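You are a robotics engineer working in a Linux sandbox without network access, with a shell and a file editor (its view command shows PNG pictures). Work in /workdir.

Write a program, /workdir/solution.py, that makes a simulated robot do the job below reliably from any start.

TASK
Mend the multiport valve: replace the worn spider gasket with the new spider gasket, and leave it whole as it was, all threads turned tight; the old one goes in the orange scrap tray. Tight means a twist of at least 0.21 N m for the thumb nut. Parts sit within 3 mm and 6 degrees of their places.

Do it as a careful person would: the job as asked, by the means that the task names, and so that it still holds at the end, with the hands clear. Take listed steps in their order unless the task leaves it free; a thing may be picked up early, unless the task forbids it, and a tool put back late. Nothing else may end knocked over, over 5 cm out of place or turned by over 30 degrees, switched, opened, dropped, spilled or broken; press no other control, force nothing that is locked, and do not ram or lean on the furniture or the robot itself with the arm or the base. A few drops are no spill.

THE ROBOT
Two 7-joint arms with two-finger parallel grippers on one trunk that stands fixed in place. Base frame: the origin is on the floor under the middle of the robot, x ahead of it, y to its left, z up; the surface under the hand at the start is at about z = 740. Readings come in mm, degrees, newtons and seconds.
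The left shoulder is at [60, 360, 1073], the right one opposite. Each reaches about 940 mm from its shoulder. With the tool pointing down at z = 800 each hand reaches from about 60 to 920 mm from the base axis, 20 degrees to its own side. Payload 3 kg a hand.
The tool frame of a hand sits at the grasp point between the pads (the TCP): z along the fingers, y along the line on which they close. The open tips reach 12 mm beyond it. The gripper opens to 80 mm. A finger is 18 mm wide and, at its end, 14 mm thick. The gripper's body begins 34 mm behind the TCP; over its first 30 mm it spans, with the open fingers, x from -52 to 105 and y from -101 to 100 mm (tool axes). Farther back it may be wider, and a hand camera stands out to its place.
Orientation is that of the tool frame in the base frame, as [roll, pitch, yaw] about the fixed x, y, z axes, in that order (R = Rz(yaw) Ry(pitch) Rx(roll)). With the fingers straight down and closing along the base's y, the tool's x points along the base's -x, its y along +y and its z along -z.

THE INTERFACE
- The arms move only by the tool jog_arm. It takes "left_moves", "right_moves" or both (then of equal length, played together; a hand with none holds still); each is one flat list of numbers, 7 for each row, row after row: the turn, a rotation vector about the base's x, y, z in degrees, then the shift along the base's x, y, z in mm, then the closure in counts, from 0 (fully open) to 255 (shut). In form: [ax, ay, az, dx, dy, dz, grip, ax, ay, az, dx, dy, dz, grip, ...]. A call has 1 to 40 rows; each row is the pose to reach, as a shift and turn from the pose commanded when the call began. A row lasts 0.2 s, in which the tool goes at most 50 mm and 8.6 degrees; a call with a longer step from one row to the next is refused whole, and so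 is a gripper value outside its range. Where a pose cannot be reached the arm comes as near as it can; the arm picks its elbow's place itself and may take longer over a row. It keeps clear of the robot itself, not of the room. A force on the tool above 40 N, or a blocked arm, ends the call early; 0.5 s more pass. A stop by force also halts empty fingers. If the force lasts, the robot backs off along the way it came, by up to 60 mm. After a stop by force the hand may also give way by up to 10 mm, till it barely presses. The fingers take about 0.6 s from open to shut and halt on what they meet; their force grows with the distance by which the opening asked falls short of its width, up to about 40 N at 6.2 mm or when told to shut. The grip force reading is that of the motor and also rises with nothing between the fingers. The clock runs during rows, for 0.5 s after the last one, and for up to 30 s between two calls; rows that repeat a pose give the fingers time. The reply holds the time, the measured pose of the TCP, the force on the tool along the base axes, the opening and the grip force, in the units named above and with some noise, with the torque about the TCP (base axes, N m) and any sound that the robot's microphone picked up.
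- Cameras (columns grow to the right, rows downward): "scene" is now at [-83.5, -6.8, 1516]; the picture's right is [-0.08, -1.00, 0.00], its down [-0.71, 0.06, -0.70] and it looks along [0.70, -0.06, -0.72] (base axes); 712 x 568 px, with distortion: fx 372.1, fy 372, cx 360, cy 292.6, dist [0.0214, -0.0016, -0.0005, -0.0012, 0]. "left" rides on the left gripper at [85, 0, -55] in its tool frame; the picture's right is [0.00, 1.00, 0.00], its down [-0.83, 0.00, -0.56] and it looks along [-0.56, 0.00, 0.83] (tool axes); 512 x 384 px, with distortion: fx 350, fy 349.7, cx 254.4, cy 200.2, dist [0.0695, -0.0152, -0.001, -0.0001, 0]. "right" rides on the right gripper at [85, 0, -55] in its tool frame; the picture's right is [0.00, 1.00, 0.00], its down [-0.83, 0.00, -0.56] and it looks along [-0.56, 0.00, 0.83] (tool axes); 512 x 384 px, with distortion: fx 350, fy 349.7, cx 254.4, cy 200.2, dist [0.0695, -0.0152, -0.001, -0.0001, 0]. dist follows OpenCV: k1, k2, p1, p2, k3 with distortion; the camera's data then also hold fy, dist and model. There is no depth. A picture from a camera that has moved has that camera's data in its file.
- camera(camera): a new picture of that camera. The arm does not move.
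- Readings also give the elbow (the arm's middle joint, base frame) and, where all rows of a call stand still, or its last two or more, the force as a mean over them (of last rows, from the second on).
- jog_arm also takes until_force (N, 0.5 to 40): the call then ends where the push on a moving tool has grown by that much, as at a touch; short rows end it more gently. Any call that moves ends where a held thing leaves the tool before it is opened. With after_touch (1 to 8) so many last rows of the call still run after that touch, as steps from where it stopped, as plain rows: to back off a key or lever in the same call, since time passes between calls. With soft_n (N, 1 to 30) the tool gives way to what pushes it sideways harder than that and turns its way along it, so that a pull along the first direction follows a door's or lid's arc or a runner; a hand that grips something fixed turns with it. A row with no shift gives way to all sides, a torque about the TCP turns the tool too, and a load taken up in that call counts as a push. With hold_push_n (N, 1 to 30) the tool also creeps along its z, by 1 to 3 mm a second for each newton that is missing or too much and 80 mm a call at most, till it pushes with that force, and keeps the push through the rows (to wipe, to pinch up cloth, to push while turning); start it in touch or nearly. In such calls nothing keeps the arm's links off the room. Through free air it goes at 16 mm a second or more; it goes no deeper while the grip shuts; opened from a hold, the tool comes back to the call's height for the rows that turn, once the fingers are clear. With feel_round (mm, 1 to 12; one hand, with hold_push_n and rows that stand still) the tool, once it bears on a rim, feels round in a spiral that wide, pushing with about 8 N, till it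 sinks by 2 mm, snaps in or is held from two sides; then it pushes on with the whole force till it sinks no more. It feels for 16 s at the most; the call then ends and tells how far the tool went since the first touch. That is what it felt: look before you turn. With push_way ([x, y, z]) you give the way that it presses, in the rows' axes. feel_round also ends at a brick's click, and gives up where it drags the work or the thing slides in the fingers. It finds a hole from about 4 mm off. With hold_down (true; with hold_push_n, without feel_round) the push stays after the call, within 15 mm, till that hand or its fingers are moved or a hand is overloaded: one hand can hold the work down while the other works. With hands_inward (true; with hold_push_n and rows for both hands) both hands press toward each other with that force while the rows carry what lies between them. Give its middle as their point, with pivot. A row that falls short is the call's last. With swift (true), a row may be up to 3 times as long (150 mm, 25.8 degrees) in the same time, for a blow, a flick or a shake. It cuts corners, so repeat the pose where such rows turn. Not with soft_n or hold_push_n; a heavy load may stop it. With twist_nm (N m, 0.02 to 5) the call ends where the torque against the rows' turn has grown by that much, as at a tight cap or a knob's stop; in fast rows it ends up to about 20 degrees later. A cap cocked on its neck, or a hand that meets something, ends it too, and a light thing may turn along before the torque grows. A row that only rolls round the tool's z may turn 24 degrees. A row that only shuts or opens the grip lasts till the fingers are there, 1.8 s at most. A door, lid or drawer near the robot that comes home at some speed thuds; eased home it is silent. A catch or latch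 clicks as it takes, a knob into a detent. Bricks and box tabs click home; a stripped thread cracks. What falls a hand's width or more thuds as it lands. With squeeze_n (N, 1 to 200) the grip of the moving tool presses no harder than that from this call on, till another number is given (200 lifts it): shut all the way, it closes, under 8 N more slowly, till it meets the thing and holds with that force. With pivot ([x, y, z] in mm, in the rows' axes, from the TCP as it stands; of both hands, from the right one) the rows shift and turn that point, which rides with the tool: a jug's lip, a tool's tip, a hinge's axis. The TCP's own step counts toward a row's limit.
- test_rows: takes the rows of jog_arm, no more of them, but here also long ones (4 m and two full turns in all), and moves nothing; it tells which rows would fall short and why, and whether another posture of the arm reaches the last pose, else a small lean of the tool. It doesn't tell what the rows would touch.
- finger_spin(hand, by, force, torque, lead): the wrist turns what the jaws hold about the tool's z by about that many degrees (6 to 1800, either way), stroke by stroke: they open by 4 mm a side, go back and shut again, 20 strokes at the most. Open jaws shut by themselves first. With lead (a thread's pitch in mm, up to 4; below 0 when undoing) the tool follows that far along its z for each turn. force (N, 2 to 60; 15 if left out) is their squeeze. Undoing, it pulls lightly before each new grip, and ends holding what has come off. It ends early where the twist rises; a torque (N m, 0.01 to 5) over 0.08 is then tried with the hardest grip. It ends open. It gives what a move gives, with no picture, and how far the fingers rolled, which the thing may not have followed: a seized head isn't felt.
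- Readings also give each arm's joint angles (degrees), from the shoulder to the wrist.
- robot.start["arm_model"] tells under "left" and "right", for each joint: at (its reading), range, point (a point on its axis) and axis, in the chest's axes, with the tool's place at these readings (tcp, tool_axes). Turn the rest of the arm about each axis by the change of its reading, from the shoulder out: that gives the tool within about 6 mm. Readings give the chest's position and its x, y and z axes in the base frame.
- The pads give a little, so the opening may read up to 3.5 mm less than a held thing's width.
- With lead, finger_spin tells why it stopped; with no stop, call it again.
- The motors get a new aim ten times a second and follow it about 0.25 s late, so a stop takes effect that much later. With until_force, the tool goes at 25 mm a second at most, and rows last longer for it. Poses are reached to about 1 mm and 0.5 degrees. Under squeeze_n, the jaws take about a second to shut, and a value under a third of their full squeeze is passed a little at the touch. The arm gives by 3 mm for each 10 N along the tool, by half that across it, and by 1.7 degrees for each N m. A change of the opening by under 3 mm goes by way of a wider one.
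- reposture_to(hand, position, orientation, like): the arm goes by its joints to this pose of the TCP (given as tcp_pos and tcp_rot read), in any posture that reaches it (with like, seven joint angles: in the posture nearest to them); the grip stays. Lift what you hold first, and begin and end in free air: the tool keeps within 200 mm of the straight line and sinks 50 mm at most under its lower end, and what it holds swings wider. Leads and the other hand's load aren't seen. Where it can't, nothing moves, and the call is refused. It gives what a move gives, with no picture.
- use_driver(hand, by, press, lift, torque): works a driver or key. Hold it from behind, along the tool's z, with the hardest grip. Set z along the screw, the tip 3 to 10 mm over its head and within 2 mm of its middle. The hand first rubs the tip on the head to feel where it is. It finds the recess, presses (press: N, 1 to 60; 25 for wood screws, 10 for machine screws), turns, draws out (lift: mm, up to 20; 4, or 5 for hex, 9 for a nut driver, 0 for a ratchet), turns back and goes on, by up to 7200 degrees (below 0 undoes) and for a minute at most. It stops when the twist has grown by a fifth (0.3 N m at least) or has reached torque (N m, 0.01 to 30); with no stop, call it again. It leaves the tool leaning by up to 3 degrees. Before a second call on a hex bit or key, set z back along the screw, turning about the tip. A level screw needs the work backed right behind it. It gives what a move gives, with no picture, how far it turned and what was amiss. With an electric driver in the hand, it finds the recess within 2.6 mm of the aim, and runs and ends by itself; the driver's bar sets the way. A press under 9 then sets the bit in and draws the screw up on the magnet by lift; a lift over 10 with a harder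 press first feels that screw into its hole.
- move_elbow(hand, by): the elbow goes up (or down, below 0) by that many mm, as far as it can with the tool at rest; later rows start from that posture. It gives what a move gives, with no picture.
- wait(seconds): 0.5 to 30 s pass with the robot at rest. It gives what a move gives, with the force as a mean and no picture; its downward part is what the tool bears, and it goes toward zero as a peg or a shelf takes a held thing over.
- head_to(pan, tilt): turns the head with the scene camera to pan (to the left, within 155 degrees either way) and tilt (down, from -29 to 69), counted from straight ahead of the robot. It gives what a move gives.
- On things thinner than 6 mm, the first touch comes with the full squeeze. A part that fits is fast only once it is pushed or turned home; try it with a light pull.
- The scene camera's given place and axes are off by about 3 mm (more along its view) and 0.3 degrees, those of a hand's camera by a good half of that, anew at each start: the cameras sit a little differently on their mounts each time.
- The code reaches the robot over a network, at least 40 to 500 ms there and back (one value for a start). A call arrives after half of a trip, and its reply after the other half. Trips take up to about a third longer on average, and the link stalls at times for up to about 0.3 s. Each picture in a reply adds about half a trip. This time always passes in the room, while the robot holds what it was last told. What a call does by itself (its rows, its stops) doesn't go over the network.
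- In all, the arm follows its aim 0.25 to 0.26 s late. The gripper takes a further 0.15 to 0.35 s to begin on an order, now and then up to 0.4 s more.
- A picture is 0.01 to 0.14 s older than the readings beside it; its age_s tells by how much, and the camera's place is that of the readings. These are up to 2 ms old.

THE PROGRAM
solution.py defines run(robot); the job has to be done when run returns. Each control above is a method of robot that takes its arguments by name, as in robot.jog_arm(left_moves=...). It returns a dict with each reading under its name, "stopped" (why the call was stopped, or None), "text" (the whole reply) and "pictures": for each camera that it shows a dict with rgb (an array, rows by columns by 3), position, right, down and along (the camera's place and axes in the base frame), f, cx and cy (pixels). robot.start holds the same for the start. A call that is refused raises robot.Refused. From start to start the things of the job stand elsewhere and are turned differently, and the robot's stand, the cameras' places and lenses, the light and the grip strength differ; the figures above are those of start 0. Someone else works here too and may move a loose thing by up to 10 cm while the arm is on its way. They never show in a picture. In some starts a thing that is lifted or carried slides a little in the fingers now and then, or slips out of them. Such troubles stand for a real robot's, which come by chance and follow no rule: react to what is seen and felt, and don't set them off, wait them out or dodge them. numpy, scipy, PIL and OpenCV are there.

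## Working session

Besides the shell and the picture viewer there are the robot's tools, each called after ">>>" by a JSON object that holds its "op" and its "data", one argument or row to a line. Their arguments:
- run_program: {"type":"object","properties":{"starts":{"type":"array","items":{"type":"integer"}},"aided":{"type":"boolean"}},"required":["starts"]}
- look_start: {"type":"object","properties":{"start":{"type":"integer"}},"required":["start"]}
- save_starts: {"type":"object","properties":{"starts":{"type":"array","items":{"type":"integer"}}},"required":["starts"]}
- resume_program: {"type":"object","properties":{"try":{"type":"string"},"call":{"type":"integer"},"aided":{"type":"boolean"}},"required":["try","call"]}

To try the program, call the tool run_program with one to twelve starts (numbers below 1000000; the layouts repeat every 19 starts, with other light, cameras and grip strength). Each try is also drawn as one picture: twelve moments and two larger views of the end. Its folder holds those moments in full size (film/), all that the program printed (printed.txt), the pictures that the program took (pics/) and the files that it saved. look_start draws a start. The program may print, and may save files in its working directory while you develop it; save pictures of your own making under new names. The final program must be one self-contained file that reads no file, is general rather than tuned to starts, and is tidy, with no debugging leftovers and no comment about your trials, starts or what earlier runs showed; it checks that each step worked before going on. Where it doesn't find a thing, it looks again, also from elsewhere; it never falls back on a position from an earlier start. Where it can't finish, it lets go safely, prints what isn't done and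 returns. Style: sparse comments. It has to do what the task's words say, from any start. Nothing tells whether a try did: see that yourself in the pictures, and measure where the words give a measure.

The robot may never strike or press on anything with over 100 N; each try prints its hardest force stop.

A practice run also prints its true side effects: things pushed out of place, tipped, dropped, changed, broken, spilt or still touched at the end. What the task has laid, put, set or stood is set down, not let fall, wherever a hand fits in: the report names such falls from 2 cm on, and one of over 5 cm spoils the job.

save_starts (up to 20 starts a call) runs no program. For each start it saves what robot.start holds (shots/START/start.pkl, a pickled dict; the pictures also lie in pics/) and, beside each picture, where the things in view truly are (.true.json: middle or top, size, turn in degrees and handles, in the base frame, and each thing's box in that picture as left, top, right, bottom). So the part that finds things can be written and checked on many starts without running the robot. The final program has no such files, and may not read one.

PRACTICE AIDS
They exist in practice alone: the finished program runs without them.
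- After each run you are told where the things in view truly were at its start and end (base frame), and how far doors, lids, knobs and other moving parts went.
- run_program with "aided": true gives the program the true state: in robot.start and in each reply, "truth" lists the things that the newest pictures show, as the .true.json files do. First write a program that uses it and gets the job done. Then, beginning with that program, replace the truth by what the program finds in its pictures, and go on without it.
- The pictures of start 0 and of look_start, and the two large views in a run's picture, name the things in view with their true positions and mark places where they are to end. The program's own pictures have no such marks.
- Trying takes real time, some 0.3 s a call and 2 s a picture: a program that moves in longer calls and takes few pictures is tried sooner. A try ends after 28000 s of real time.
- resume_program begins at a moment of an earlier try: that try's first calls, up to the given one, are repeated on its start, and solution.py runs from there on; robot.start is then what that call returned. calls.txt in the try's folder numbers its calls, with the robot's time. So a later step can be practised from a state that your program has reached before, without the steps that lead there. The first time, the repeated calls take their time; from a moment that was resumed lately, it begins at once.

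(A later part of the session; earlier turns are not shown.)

```bash
cd /workdir; for s in 0 5 7 13; do echo "=== $s";  grep -v '^#\|^     >>\|   pair' runs/022_start$s/log.txt | cut -c1-200 | grep 'MISHAP\|found\|sightings\|lies_at\|option\|calibrate\|sink\|twist' | uniq | cut -c1-190; done
```

```text
=== 0
-- calibrate right [ 680.37 -110.28  737.58] yaw -0.0 tilt 0.0 q 0.92 mount [2.360336239822713, 0.07732510852046945, 0.18779440854413465, -0.03603378870920197, 0.0759993310216343, 0.04766576
-- calibrate right [ 680.37 -110.28  740.19] yaw -0.0 tilt 0.0 q 0.92 mount [2.361031856120452, 1.5420232167957886, -1.966284535464462, -0.039089751529966264, 0.07592476065305313, 0.04970595
-- calibrate left [ 680.37 -110.28  740.19] yaw -0.0 tilt 0.0 q 0.9 mount [-0.8633164612131318, -1.306496559244477, -0.837050438674617, -0.21075893081166985, 0.21791727474827155, -0.03713821
-- sink new gasket True off [0.33 1.25 0.63]
-- sightings [ 680. -110.  804.] t1 q0.92; [ 680. -110.  804.] t1 q0.92; [ 685. -109.  864.] t8 q0.51; [ 685. -109.  864.] t8 q0.50; [ 651. -310.  755.] t3 q0.29;
-- found new gasket [ 680.24 -109.72  800.26] yaw -0.1 tilt 0.1 axis [-0.  0.  1.]  | est-true [-0.77 -0.72 -0.24] dyaw -0.1 true [681.0, -109.0, 804.0] yaw 0.0 tilt 0
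-- lies_at new gasket True [-0.13  0.56  0.07] yaw -0.0 tilt 0.1 q 0.32  | est-true [-0.77 -0.72 -0.24] dyaw -0.1 true [681.0, -109.0, 804.0] yaw 0.0 tilt 0
-- sink rotor True off [ 0.19 -0.4   0.17]
-- lies_at rotor True [ 0.18 -0.03 -0.67] yaw 1.2 tilt 0.7 q 0.88  | est-true [ 0.49  1.18 -0.48] dyaw 1.2 true [680.0, -111.0, 849.0] yaw 0.0 tilt 0
-- sink cover True off [-0.82 -0.67  0.16]
-- lies_at cover True [-0.79 -0.39  0.17] yaw 0.2 tilt 0.1 q 0.64  | est-true [-0.38 -0.64  0.84] dyaw 0.1 true [696.0, -110.0, 851.0] yaw 0.0 tilt 0
-- sink thumb nut 1 True off [-0.39  0.11  1.59]
-- twist True 2189.213503927133
-- lies_at thumb nut 1 True [ 0.17  0.18 -6.61] yaw 0.0 tilt 1.2 q 0.95  | est-true [ 0.51 -0.52  0.57] dyaw -10.0 true [772.0, -110.0, 853.0] yaw 190.0 tilt 0
-- sink thumb nut 2 True off [0.95 0.78 0.44]
-- twist True 2184.10131219469
-- lies_at thumb nut 2 True [ 0.14 -0.07 -6.38] yaw 0.0 tilt 1.4 q 0.9  | est-true [ 0.69 -0.35  0.81] dyaw 4.0 true [627.0, -35.0, 853.0] yaw 206.0 tilt 0
-- sink thumb nut 3 True off [0.1  0.41 1.15]
-- twist True 2197.283465223127
-- lies_at thumb nut 3 True [ 0.43 -0.01 -6.46] yaw 0.0 tilt 1.5 q 0.77  | est-true [ 0.66 -0.92  0.73] dyaw -12.0 true [627.0, -185.0, 853.0] yaw 192.0 tilt 0
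-- sink handle True off [-1.67 -0.55  0.43]
-- lies_at handle True [-1.18 -0.48  0.95] yaw 0.1 tilt 4.0 q 0.94  | est-true [-0.55  0.18 -0.2 ] dyaw 0.0 true [643.0, -111.0, 888.0] yaw 0.0 tilt 3
=== 5
-- calibrate left [779.86  39.4  738.21] yaw -0.2 tilt 0.0 q 0.91 mount [0.5955582631076394, -1.1120052782411356, -0.7004742469584253, -0.056444149835913004, -0.12701786087911965, -0.0272536
-- calibrate left [779.86  39.4  740.49] yaw -0.2 tilt 0.0 q 0.91 mount [0.5869434060378663, 0.1428427288524344, -2.5788450186779817, -0.06391415442460247, -0.1253892579383154, -0.0281299698
-- calibrate right [779.86  39.4  740.49] yaw -0.2 tilt 0.0 q 0.9 mount [-0.36633570137772964, -0.3627023989188251, -5.440447623685604, 0.062129622848609976, 0.1483293904270283, 0.0655704572
-- sink new gasket False off [-1.09 -0.56  3.29]
-- sink new gasket True off [1.05 0.44 2.06]
-- sightings [782.  40. 803.] t2 q0.95; [782.  40. 803.] t2 q0.95; [786.  42. 865.] t10 q0.55; [786.  42. 865.] t10 q0.55; [786.  40. 860.] t27 q0.44;
-- found new gasket [781.34  39.95 799.43] yaw -0.2 tilt 0.4 axis [-0.01  0.    1.  ]  | est-true [ 0.32 -0.05 -1.07] dyaw -0.2 true [781.0, 40.0, 804.0] yaw 72.0 tilt 0
-- lies_at new gasket True [ 1.48  0.55 -1.06] yaw -0.0 tilt 0.4 q 0.26  | est-true [ 0.32 -0.05 -1.07] dyaw -0.2 true [781.0, 40.0, 804.0] yaw 72.0 tilt 0
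-- sink rotor True off [ 0.03 -0.32  0.57]
-- lies_at rotor True [-0.43 -1.87 -1.17] yaw -0.9 tilt 0.3 q 0.84  | est-true [-0.53 -1.66 -0.67] dyaw -1.1 true [780.0, 39.0, 849.0] yaw 0.0 tilt 0
-- sink cover True off [ 0.5  -0.78  0.32]
-- lies_at cover True [-0.41  0.35  0.16] yaw -0.1 tilt 0.0 q 0.63  | est-true [-0.55 -0.33  1.15] dyaw -0.3 true [796.0, 40.0, 851.0] yaw 0.0 tilt 0
-- sink thumb nut 1 True off [0.2  0.53 2.44]
!! MISHAP in screw the fingers have missed the thumb nut 1
-- sightings [873.  40. 859.] t4 q1.00; [873.  39. 858.] t5 q0.97; [873.  39. 858.] t5 q0.97; [873.  40. 868.] t3 q0.91; [874.  40. 852.] t11 q0.91;
-- found thumb nut 1 [872.54  39.35 841.62] yaw 134.6 tilt 0.9 axis [-0.02  0.    1.  ]  | est-true [ 0.27 -0.64 -0.38] dyaw 12.6 true [872.0, 40.0, 859.0] yaw 32.0 tilt 0
-- lies_at thumb nut 1 True [ 0.68  0.29 -1.87] yaw 134.8 tilt 0.9 q 0.53  | est-true [ 0.27 -0.64 -0.38] dyaw 12.6 true [872.0, 40.0, 859.0] yaw 32.0 tilt 0
!! MISHAP in unscrew the hand has met something at the thumb nut 1
-- sightings [873.  39. 861.] t4 q0.95; [873.  39. 861.] t5 q0.94; [873.  40. 862.] t4 q0.94; [873.  41. 854.] t12 q0.91; [873.  39. 868.] t1 q0.87;
-- found thumb nut 1 [871.91  39.14 842.92] yaw 134.8 tilt 0.7 axis [-0.01  0.01  1.  ]  | est-true [-0.24 -0.71  0.92] dyaw 8.8 true [872.0, 40.0, 859.0] yaw 186.0 tilt 0
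-- lies_at thumb nut 1 True [ 0.05  0.07 -0.57] yaw 135.0 tilt 0.7 q 0.95  | est-true [-0.24 -0.71  0.92] dyaw 8.8 true [872.0, 40.0, 859.0] yaw 186.0 tilt 0
-- sink thumb nut 1 True off [-0.06  0.91  2.49]
-- twist True 2157.980935388513
-- lies_at thumb nut 1 True [ 0.69 -0.73 -3.37] yaw 0.0 tilt 1.9 q 0.78  | est-true [ 0.83 -1.17  4.11] dyaw 5.8 true [872.0, 40.0, 853.0] yaw 264.0 tilt 0
-- sink thumb nut 2 True off [-0.22  0.16  1.44]
-- twist True 2190.6369901221774
-- lies_at thumb nut 2 True [-0.07 -0.36 -6.79] yaw -0.0 tilt 1.2 q 0.76  | est-true [ 0.1  -0.11  0.7 ] dyaw 6.8 true [727.0, 115.0, 853.0] yaw 203.0 tilt 0
-- sink thumb nut 3 True off [ 0.57 -0.06  1.02]
-- twist True 2201.3097246833217
-- lies_at thumb nut 3 True [ 0.33  0.06 -6.45] yaw -0.0 tilt 1.1 q 0.93  | est-true [0.02 0.58 1.04] dyaw -9.2 true [727.0, -36.0, 853.0] yaw 189.0 tilt 0
-- sink handle True off [-1.23 -0.44  0.47]
-- lies_at handle True [-0.73 -0.52  0.8 ] yaw 0.2 tilt 3.2 q 0.93  | est-true [-0.48 -0.2   0.5 ] dyaw -0.0 true [743.0, 39.0, 888.0] yaw 0.0 tilt 3
=== 7
-- calibrate left [729.77  39.38 739.09] yaw -0.2 tilt 0.0 q 0.91 mount [-1.1111341697581059, 0.17456568601299852, -0.6205293935327062, -0.1042319813687717, 0.14278766410063862, -0.088239404
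-- calibrate left [729.77  39.38 740.3 ] yaw -0.2 tilt 0.0 q 0.91 mount [-1.1034508663782552, 0.8370478886678426, -1.6142090713102752, -0.10744283914050644, 0.14088935175296646, -0.088686792
-- calibrate right [729.77  39.38 740.3 ] yaw -0.2 tilt 0.0 q 0.86 mount [1.4949447919578394, 0.39471638523950126, -3.321618017320781, 0.05017529516862327, -0.07821184114176279, 0.0815841734
-- sink new gasket True off [0.54 0.56 0.86]
-- sightings [731.  38. 804.] t1 q0.87; [731.  38. 804.] t1 q0.87; [735.  40. 864.] t6 q0.48; [681. 228. 794.] t0 q0.38; [681. 228. 794.] t0 q0.38;
-- found new gasket [731.49  38.25 799.32] yaw -0.1 tilt 0.9 axis [-0.02 -0.    1.  ]  | est-true [ 0.44 -0.76 -1.18] dyaw -0.1 true [731.0, 39.0, 804.0] yaw 0.0 tilt 0
-- lies_at new gasket True [ 1.73 -1.13 -0.97] yaw 0.1 tilt 0.9 q 0.29  | est-true [ 0.44 -0.76 -1.18] dyaw -0.1 true [731.0, 39.0, 804.0] yaw 0.0 tilt 0
-- sink rotor True off [0.31 0.51 0.39]
-- lies_at rotor True [-0.14 -1.28 -0.7 ] yaw -1.2 tilt 0.5 q 0.88  | est-true [-0.61 -1.19 -0.4 ] dyaw -1.4 true [730.0, 39.0, 849.0] yaw 0.0 tilt 0
-- sink cover True off [ 0.17 -0.44  0.32]
-- lies_at cover True [0.16 0.5  0.16] yaw 0.6 tilt 0.1 q 0.61  | est-true [-1.12  0.    0.99] dyaw -0.5 true [747.0, 40.0, 851.0] yaw 1.0 tilt 0
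-- sink thumb nut 1 True off [0.39 0.8  0.9 ]
-- twist True 2170.956622894801
-- lies_at thumb nut 1 True [ 1.11  1.01 -4.54] yaw -0.0 tilt 0.6 q 0.76  | est-true [ 0.76 -0.02  2.76] dyaw 14.8 true [822.0, 40.0, 853.0] yaw 75.0 tilt 0
-- sink thumb nut 2 True off [-0.37 -0.02  0.86]
-- twist True 2216.2415590766536
-- lies_at thumb nut 2 True [-0.37 -0.61 -7.17] yaw -0.0 tilt 1.3 q 0.85  | est-true [-0.24 -0.33  0.12] dyaw -0.2 true [677.0, 115.0, 853.0] yaw 210.0 tilt 0
-- sink thumb nut 3 True off [ 0.48 -0.19  0.84]
-- twist True 2203.5092924914393
-- lies_at thumb nut 3 True [ 0.43 -0.42 -6.6 ] yaw -0.0 tilt 1.6 q 0.86  | est-true [-0.01  0.18  0.7 ] dyaw -6.2 true [677.0, -36.0, 853.0] yaw 186.0 tilt 0
-- sink handle True off [0.32 0.06 0.39]
-- lies_at handle True [1.28 0.06 0.33] yaw 0.4 tilt 3.2 q 0.97  | est-true [-0.57 -0.67 -0.21] dyaw 0.2 true [695.0, 40.0, 888.0] yaw 0.0 tilt 3
=== 13
-- calibrate right [ 780.49 -109.95  739.05] yaw 0.1 tilt 0.0 q 0.91 mount [-0.3314409459690969, -1.3289193287140237, -0.8756352178502628, -0.0024304926075556007, 0.3508994664526581, -0.1681
-- calibrate right [ 780.49 -109.95  740.2 ] yaw 0.1 tilt 0.0 q 0.91 mount [-0.32979230904142753, -0.6884661280072099, -1.8197941689601862, -0.0039425524397560165, 0.3500855337948856, -0.167
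-- calibrate left [ 780.49 -109.95  740.2 ] yaw 0.1 tilt 0.0 q 0.81 mount [-0.0872982985428588, 1.5333880193172589, 0.18760262793619034, 0.08345964184361586, 0.17598516558307056, -0.05518448
-- sink new gasket True off [-0.53 -0.1   0.27]
-- sightings [ 780. -111.  804.] t1 q0.94; [ 780. -111.  804.] t1 q0.94; [ 786. -109.  864.] t7 q0.47; [ 786. -109.  866.] t5 q0.46; [ 751. -310.  754.] t3 q0.31;
-- found new gasket [ 780.18 -110.54  800.52] yaw 0.5 tilt 0.3 axis [-0. -0.  1.]  | est-true [ 0.17 -0.56  0.02] dyaw 0.5 true [780.0, -110.0, 804.0] yaw 0.0 tilt 0
-- lies_at new gasket True [-0.31 -0.59  0.32] yaw 0.4 tilt 0.3 q 0.29  | est-true [ 0.17 -0.56  0.02] dyaw 0.5 true [780.0, -110.0, 804.0] yaw 0.0 tilt 0
-- sink rotor True off [-0.6   0.96  0.33]
-- lies_at rotor True [-0.33  1.64 -0.97] yaw 1.3 tilt 0.7 q 0.89  | est-true [ 0.18  1.19 -0.77] dyaw 1.3 true [780.0, -109.0, 849.0] yaw 0.0 tilt 0
-- sink cover True off [-0.08  0.7   0.15]
-- lies_at cover True [ 0.08  0.24 -0.15] yaw -0.1 tilt 0.0 q 0.63  | est-true [ 0.57 -0.72  0.55] dyaw -0.0 true [796.0, -109.0, 851.0] yaw 0.0 tilt 0
-- sink thumb nut 1 True off [-0.31  0.09  2.84]
-- twist True 2176.3131242543795
-- lies_at thumb nut 1 True [ 1.71 -0.3  -5.24] yaw -0.0 tilt 2.7 q 0.82  | est-true [1.59 0.38 1.93] dyaw 1.0 true [872.0, -110.0, 853.0] yaw 119.0 tilt 0
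-- sink thumb nut 2 True off [ 0.24 -0.71  0.04]
-- twist True 2199.7799126009295
-- lies_at thumb nut 2 True [ 0.58  0.36 -7.13] yaw 0.0 tilt 1.6 q 0.93  | est-true [0.98 0.32 0.06] dyaw -0.9 true [727.0, -35.0, 853.0] yaw 211.0 tilt 0
-- sink thumb nut 3 True off [-0.2   0.99  0.31]
-- twist True 2187.1550386198137
-- lies_at thumb nut 3 True [ 0.44  0.32 -7.14] yaw 0.0 tilt 1.7 q 0.84  | est-true [ 0.88 -0.39  0.05] dyaw -4.9 true [727.0, -185.0, 853.0] yaw 215.0 tilt 0
-- sink handle True off [-0.71 -0.57 -0.09]
-- lies_at handle True [ 0.45 -0.35  0.02] yaw 0.1 tilt 3.6 q 0.91  | est-true [ 0.31  0.41 -0.71] dyaw 0.2 true [744.0, -111.0, 888.0] yaw 0.0 tilt 3
```

View /workdir/runs/022_start5/film.png

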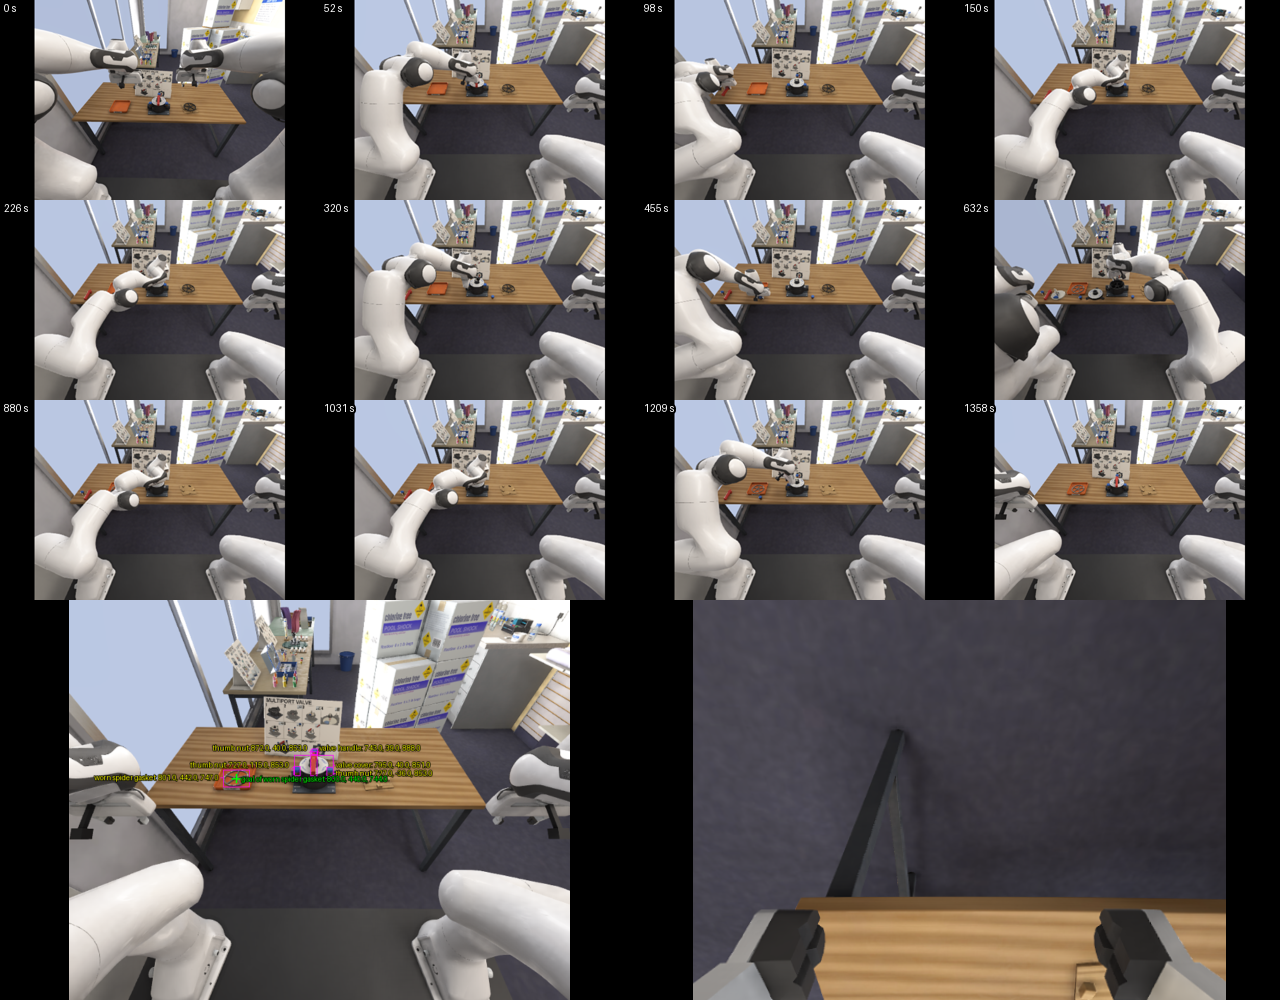

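```bash
cd /workdir && n=$(grep -n 'fingers have missed' runs/022_start5/log.txt | head -1 | cut -d: -f1); sed -n "$((n-30)),$((n+75))p" runs/022_start5/log.txt | grep -v '   pair\|     >> stopped in row . (left hand): the force on the tool changed' | cut -c1-190; grep -c 'out of reach\|fell short\|fall short' runs/022_start*/log.txt; grep -h '>>' runs/022_start*/log.txt | sed 's/[0-9.-]\+/N/g' | cut -c1-150 | sort | uniq -c | sort -rn | head
```

```text
== seat thumb nut 1
#253 731.2 jog left_mo=19 p[872.5 39.7 897.8] r[-179.8 -30.3 -30.6] F[0.0 0.0 0.4] Mz0.02 w28.6 g37.5 j7 -170.9
#254 731.2 cam camera=left
-- regard thumb nut 1 slide [-3.28 -0.02  1.43] [-0.    0.26  0.  ] q [0.56 0.61 0.65 0.62 0.61 0.15 0.56 0.6 ]  | est-true [-1.24  0.78 -3.09] dyaw 9.5 true [872.0, 40.0, 891.0] yaw 170.0 t
#255 733.2 jog left_mo=5,until_f=6 p[874.5 39.9 879.8] r[-179.8 -30.3 -30.6] F[-0.1 0.2 0.1] Mz-0.01 w28.6 g38.7 j7 -171.6
#256 734.2 jog left_mo=2 p[872.8 37.2 880.9] r[-179.7 -29.3 -30.2] F[-1.1 0.0 -0.1] Mz-0.02 w28.6 g38.2 j7 -171.2
#257 735.2 jog left_mo=2 p[874.4 38.4 879.6] r[179.8 -29.6 -29.9] F[0.6 -0.8 -1.1] Mz0.0 w28.6 g38.0 j7 -171.7
#258 736.9 jog left_mo=8,until_f=5 p[873.9 38.5 872.8] r[179.8 -29.5 -29.9] F[-0.2 0.7 0.3] Mz-0.02 w28.6 g38.8 j7 -171.6
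-- sink thumb nut 1 True off [0.2  0.53 2.44]
#259 738.3 jog left_mo=2 p[873.5 37.8 873.2] r[-180.0 -29.8 -30.4] F[-0.2 -0.3 0.0] Mz0.02 w40.9 g0.0 j7 -171.7
== screw thumb nut 1
#260 739.1 jog left_mo=1 p[871.8 38.5 868.4] r[179.8 -30.5 -30.2] F[0.8 1.1 -0.1] Mz-0.02 w40.9 g0.0 j7 -170.8
#261 743.0 jog left_mo=7,swift=True p[870.3 38.8 868.9] r[-179.9 -30.5 23.1] F[-1.1 2.6 1.0] Mz0.04 w28.9 g38.1 j7 -125.7
#262 745.7 jog left_mo=10,twist_n=0.36 p[871.3 40.6 868.7] r[-180.0 -29.8 -54.9] F[-10.8 5.1 1.2] Mz0.02 w28.9 g38.0 j7 -208.6
#263 749.2 jog left_mo=8,swift=True p[867.9 37.9 865.4] r[-179.9 -30.2 23.1] F[-11.7 -0.1 0.2] Mz-0.04 w29.0 g37.8 j7 -119.0
#264 752.1 jog left_mo=10,twist_n=0.36 p[870.2 42.0 865.1] r[180.0 -29.7 -54.7] F[-22.2 15.4 0.8] Mz0.0 w29.0 g37.5 j7 -208.0
#265 755.4 jog left_mo=8,swift=True p[868.6 38.3 865.3] r[179.9 -30.3 23.1] F[-0.4 -1.9 0.1] Mz0.01 w28.9 g38.5 j7 -116.4
#266 758.0 jog left_mo=10,twist_n=0.36 p[870.2 42.3 865.0] r[179.9 -29.8 -54.7] F[-23.4 14.9 0.2] Mz-0.06 w28.9 g38.0 j7 -208.1
#267 761.8 jog left_mo=8,swift=True p[869.2 38.3 865.6] r[180.0 -30.2 23.1] F[-0.8 -1.1 -0.3] Mz-0.02 w28.4 g37.8 j7 -119.7
#268 764.5 jog left_mo=10,twist_n=0.36 p[870.6 41.6 865.5] r[180.0 -29.6 -54.7] F[-15.9 9.1 0.0] Mz-0.02 w28.4 g38.1 j7 -208.0
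#269 767.7 jog left_mo=8,swift=True p[869.3 38.6 867.0] r[179.7 -30.3 23.2] F[3.9 -2.3 0.0] Mz-0.03 w28.9 g37.7 j7 -116.2
#270 770.4 jog left_mo=10,twist_n=0.36 p[870.6 41.6 867.0] r[179.9 -29.8 -54.9] F[-14.2 9.8 -0.7] Mz0.01 w29.0 g37.2 j7 -208.3
#271 774.5 jog left_mo=8,swift=True p[869.8 38.8 867.4] r[179.7 -30.4 23.3] F[6.0 -3.8 -0.8] Mz0.01 w28.6 g37.8 j7 -116.6
#272 777.2 jog left_mo=10,twist_n=0.36 p[870.9 41.7 867.2] r[179.9 -29.9 -54.7] F[-6.7 5.9 0.6] Mz0.01 w28.6 g38.7 j7 -208.3
#273 781.2 jog left_mo=8,swift=True p[869.1 38.5 867.9] r[179.7 -30.1 23.1] F[5.0 -4.6 -0.3] Mz-0.01 w28.6 g38.2 j7 -115.7
#274 782.4 jog left_mo=10,twist_n=0.36 p[868.9 39.1 867.9] r[-180.0 -29.8 7.3] F[-21.3 8.5 2.9] Mz0.04 w28.3 g38.3 j7 -141.4
     >> left hand out of reach, approached as far as the arm can: row 3 (row 3: joint 4 at its end (1 is at the shoulder); short by 2.0 mm and 7.0 degrees)
#275 784.8 jog left_mo=5,swift=True p[875.1 39.0 868.6] r[179.7 -30.4 18.1] F[0.0 0.3 -0.4] Mz-0.02 w41.4 g0.2 j7 -120.3
     >> left hand out of reach, approached as far as the arm can: row 4 (row 4: the arm is stretched; short by 1.0 mm and 5.0 degrees)
!! MISHAP in screw the fingers have missed the thumb nut 1
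PRINT Trouble: the fingers have missed the thumb nut 1.
== free_hand
#276 786.1 jog left_mo=2 p[875.2 39.0 868.4] r[179.7 -30.4 18.1] F[-0.2 -0.6 -0.3] Mz0.0 w55.4 g0.0 j7 -121.0
#277 787.3 jog left_mo=3 p[874.8 39.0 898.1] r[179.8 -30.4 18.1] F[1.1 0.1 -1.1] Mz0.0 w55.4 g0.1 j7 -118.8
== rescue thumb nut 1
== find thumb nut 1
#278 789.8 jog left_mo=9 p[855.0 45.1 1030.2] r[-179.8 -30.0 -21.8] F[-0.4 0.5 -0.8] Mz-0.02 w79.6 g0.1 j7 -159.7
#279 789.8 cam camera=left
-- sightings [873.  40. 859.] t4 q1.00; [873.  39. 858.] t5 q0.97; [873.  39. 858.] t5 q0.97; [873.  40. 868.] t3 q0.91; [874.  40. 852.] t11 q0.91;
#280 809.2 jog left_mo=35 p[817.9 61.4 967.6] r[-180.0 12.1 158.7] F[0.8 -0.2 -0.2] Mz-0.02 w79.6 g0.1 j7 8.3
#281 809.2 cam camera=left
-- found thumb nut 1 [872.54  39.35 841.62] yaw 134.6 tilt 0.9 axis [-0.02  0.    1.  ]  | est-true [ 0.27 -0.64 -0.38] dyaw 12.6 true [872.0, 40.0, 859.0] yaw 32.0 tilt 0
-- lies_at thumb nut 1 True [ 0.68  0.29 -1.87] yaw 134.8 tilt 0.9 q 0.53  | est-true [ 0.27 -0.64 -0.38] dyaw 12.6 true [872.0, 40.0, 859.0] yaw 32.0 tilt 0
== put_on thumb nut 1
#282 818.0 jog left_mo=37 p[871.6 39.7 898.9] r[-179.9 -30.1 -30.2] F[0.3 -0.5 1.1] Mz-0.02 w41.0 g0.0 j7 -170.8
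#283 819.0 jog left_mo=2 p[871.5 39.9 900.2] r[-179.9 -30.1 -30.2] F[-0.1 -0.5 0.0] Mz-0.02 w41.0 g0.1 j7 -170.8
#284 820.0 jog left_mo=2 p[872.6 39.0 899.5] r[179.8 -29.7 -30.0] F[-0.3 0.1 -0.4] Mz0.0 w41.0 g0.1 j7 -171.6
#285 822.4 jog left_mo=9,until_f=5 p[873.8 37.2 867.2] r[179.8 -29.7 -30.0] F[0.9 -0.5 1.4] Mz0.02 w41.0 g0.0 j7 -172.3
-- reach_for thumb nut 1 [871.86  39.06 843.49] yaw 149.8 tilt 0.0 q [0.96 0.53]  | est-true [-0.14 -0.94  1.49] dyaw -2.2 true [872.0, 40.0, 859.0] yaw 32.0 tilt 0
== take thumb nut 1
#286 823.8 jog left_mo=2 p[874.5 38.0 867.3] r[180.0 -29.7 -30.1] F[1.2 2.1 0.2] Mz0.02 w29.0 g37.8 j7 -172.2
== unscrew thumb nut 1
#287 827.4 jog left_mo=10,swift=True p[873.4 40.0 866.9] r[179.7 -29.7 19.3] F[8.4 0.8 -0.8] Mz-0.01 w29.0 g38.0 j7 -120.8
     >> left hand out of reach, approached as far as the arm can: row 10 (row 10: the arm is stretched; short by 1.0 mm and 4.0 degrees)
#288 832.7 jog left_mo=13,swift=True p[871.1 39.4 868.4] r[179.7 -30.1 22.6] F[25.0 -12.3 -4.7] Mz-0.03 w28.6 g37.8 j7 -117.5
     >> stopped in row 13 (left hand): the force on the tool passed its limit at 46 N (the readings are from after the stop); the commanded pose is now the measured one
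!! MISHAP in unscrew the hand has met something at the thumb nut 1
PRINT Trouble: the hand has met something at the thumb nut 1.
== free_hand
#289 834.0 jog left_mo=2 p[870.0 40.1 869.5] r[179.8 -30.0 22.6] F[0.0 -0.3 -0.2] Mz0.0 w42.3 g0.0 j7 -118.0
#290 835.4 jog left_mo=3 p[870.0 40.2 899.8] r[180.0 -30.1 22.7] F[1.3 0.8 0.4] Mz-0.01 w42.3 g0.1 j7 -116.6
== rescue thumb nut 1
== find thumb nut 1
#291 840.5 jog left_mo=21 p[855.0 45.6 1031.8] r[179.9 -29.9 -21.3] F[0.9 0.4 0.5] Mz-0.03 w80.1 g0.0 j7 -163.3
#292 840.5 cam camera=left
-- sightings [873.  39. 861.] t4 q0.95; [873.  39. 861.] t5 q0.94; [873.  40. 862.] t4 q0.94; [873.  41. 854.] t12 q0.91; [873.  39. 868.] t1 q0.87;
#293 860.6 jog left_mo=35 p[819.0 60.9 970.4] r[-179.8 12.0 158.6] F[-0.9 -0.1 0.2] Mz0.0 w80.1 g0.0 j7 3.4
#294 860.6 cam camera=left
-- found thumb nut 1 [871.91  39.14 842.92] yaw 134.8 tilt 0.7 axis [-0.01  0.01  1.  ]  | est-true [-0.24 -0.71  0.92] dyaw 8.8 true [872.0, 40.0, 859.0] yaw 186.0 tilt 0
-- lies_at thumb nut 1 True [ 0.05  0.07 -0.57] yaw 135.0 tilt 0.7 q 0.95  | est-true [-0.24 -0.71  0.92] dyaw 8.8 true [872.0, 40.0, 859.0] yaw 186.0 tilt 0
== put_on thumb nut 1
#295 869.5 jog left_mo=37 p[869.9 40.8 899.7] r[-179.8 -30.0 -29.8] F[-0.1 -0.2 -0.1] Mz-0.02 w41.2 g0.0 j7 -173.6
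#296 870.5 jog left_mo=2 p[872.5 38.6 898.7] r[-179.8 -30.0 -30.3] F[0.3 0.3 -0.6] Mz0.0 w41.2 g0.1 j7 -174.9
#297 871.5 jog left_mo=2 p[872.5 39.2 900.2] r[179.6 -29.9 -30.0] F[-0.1 -0.4 0.2] Mz0.02 w41.2 g0.1 j7 -175.2
#298 873.9 jog left_mo=9,until_f=5 p[871.8 38.3 869.5] r[179.6 -29.9 -30.1] F[0.1 0.5 0.4] Mz-0.01 w41.2 g0.1 j7 -175.3
-- reach_for thumb nut 1 [871.86  39.06 843.49] yaw 149.8 tilt 0.0 q [0.93 0.95]  | est-true [-0.14 -0.94  1.49] dyaw -6.2 true [872.0, 40.0, 859.0] yaw 186.0 tilt 0
== take thumb nut 1
#299 875.5 jog left_mo=2 p[872.6 39.4 869.6] r[179.8 -29.9 -30.1] F[1.4 2.4 -0.3] Mz-0.02 w28.6 g38.1 j7 -175.3
== unscrew thumb nut 1
#300 879.5 jog left_mo=10,swift=True p[872.7 40.0 869.9] r[179.6 -29.9 20.9] F[11.2 -4.6 0.4] Mz0.0 w28.9 g38.0 j7 -119.6
#301 885.2 jog left_mo=13,swift=True p[872.2 39.8 869.7] r[179.4 -30.1 21.0] F[7.9 0.0 0.0] Mz0.0 w28.5 g37.9 j7 -118.8
#302 890.4 jog left_mo=13,swift=True p[872.3 39.7 869.1] r[179.2 -30.1 20.9] F[8.4 -2.0 -0.3] Mz-0.04 w29.0 g38.3 j7 -119.4
#303 895.0 jog left_mo=13,swift=True p[872.4 40.0 869.8] r[179.4 -30.3 21.1] F[11.0 -2.6 0.1] Mz0.0 w28.7 g37.8 j7 -115.2
#304 899.7 jog left_mo=13,swift=True p[872.1 40.1 869.9] r[179.6 -30.1 21.0] F[4.4 0.4 0.5] Mz-0.01 w28.5 g38.2 j7 -116.3
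#305 904.0 jog left_mo=13,swift=True p[872.1 39.5 868.9] r[179.5 -30.2 21.0] F[3.2 1.5 -0.3] Mz-0.02 w29.3 g38.0 j7 -116.4
#306 906.9 jog left_mo=7,swift=True p[871.8 38.6 869.2] r[179.7 -30.0 -32.8] F[0.7 1.3 1.1] Mz0.01 w28.9 g38.0 j7 -172.0
#307 908.3 jog left_mo=4,until_f=10 p[871.7 39.4 875.8] r[179.7 -30.0 -32.8] F[0.6 0.2 0.6] Mz-0.03 w28.9 g38.3 j7 -171.8
#308 909.5 jog left_mo=3,until_f=15 p[872.0 39.3 890.5] r[179.6 -29.9 -32.7] F[0.3 1.0 -0.4] Mz-0.01 w28.9 g37.7 j7 -171.8
== seat thumb nut 1
#309 910.7 jog left_mo=3 p[871.0 38.3 899.3] r[179.7 -30.0 -32.8] F[0.0 0.1 -0.7] Mz-0.02 w28.9 g38.0 j7 -171.5
#310 910.7 cam camera=left
-- regard thumb nut 1 slide [ 0.17 -0.14 -0.92] [0.   0.41 0.  ] q [0.68 0.62 0.56 0.56 0.62 0.06 0.64 0.68]  | est-true [-0.16 -0.46  2.18] dyaw 11.1 true [871.0, 39.0, 891.0] yaw -74.0 til
#311 912.8 jog left_mo=6,until_f=6 p[871.4 37.4 878.1] r[179.4 -29.5 -32.6] F[0.4 -0.9 -1.2] Mz0.0 w28.9 g38.3 j7 -172.4
runs/022_start0/log.txt:0
runs/022_start13/log.txt:0
runs/022_start5/log.txt:9
runs/022_start7/log.txt:0
     36      >> stopped in row N (right hand): the force on the tool changed by as much as was asked; the commanded pose now lies on the row's line, as far al
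     32      >> stopped in row N (left hand): the force on the tool changed by as much as was asked; the commanded pose now lies on the row's line, as far alo
      6      >> stopped in row N (right hand): the torque grew by the amount asked; the commanded pose is now the measured one
      6      >> stopped in row N (left hand): the torque grew by the amount asked; the commanded pose is now the measured one
      4      >> the right tool went since the first touch: [N, N, N] | stopped in row N (right hand): it sank and bears again, or is held from two sides; the 
      4      >> left hand out of reach, approached as far as the arm can: row N (row N: the arm is stretched; short by N mm and N degrees)
      3      >> right hand out of reach, approached as far as the arm can: row N (row N: the arm is stretched; short by N mm and N degrees)
      2      >> the right tool went since the first touch: [N, N, N]
      1      >> the left tool went since the first touch: [N, N, N] | stopped in row N (left hand): it sank and bears again, or is held from two sides; the co
      1      >> stopped in row N (left hand): the force on the tool passed its limit at N N (the readings are from after the stop); the commanded pose is now 
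```

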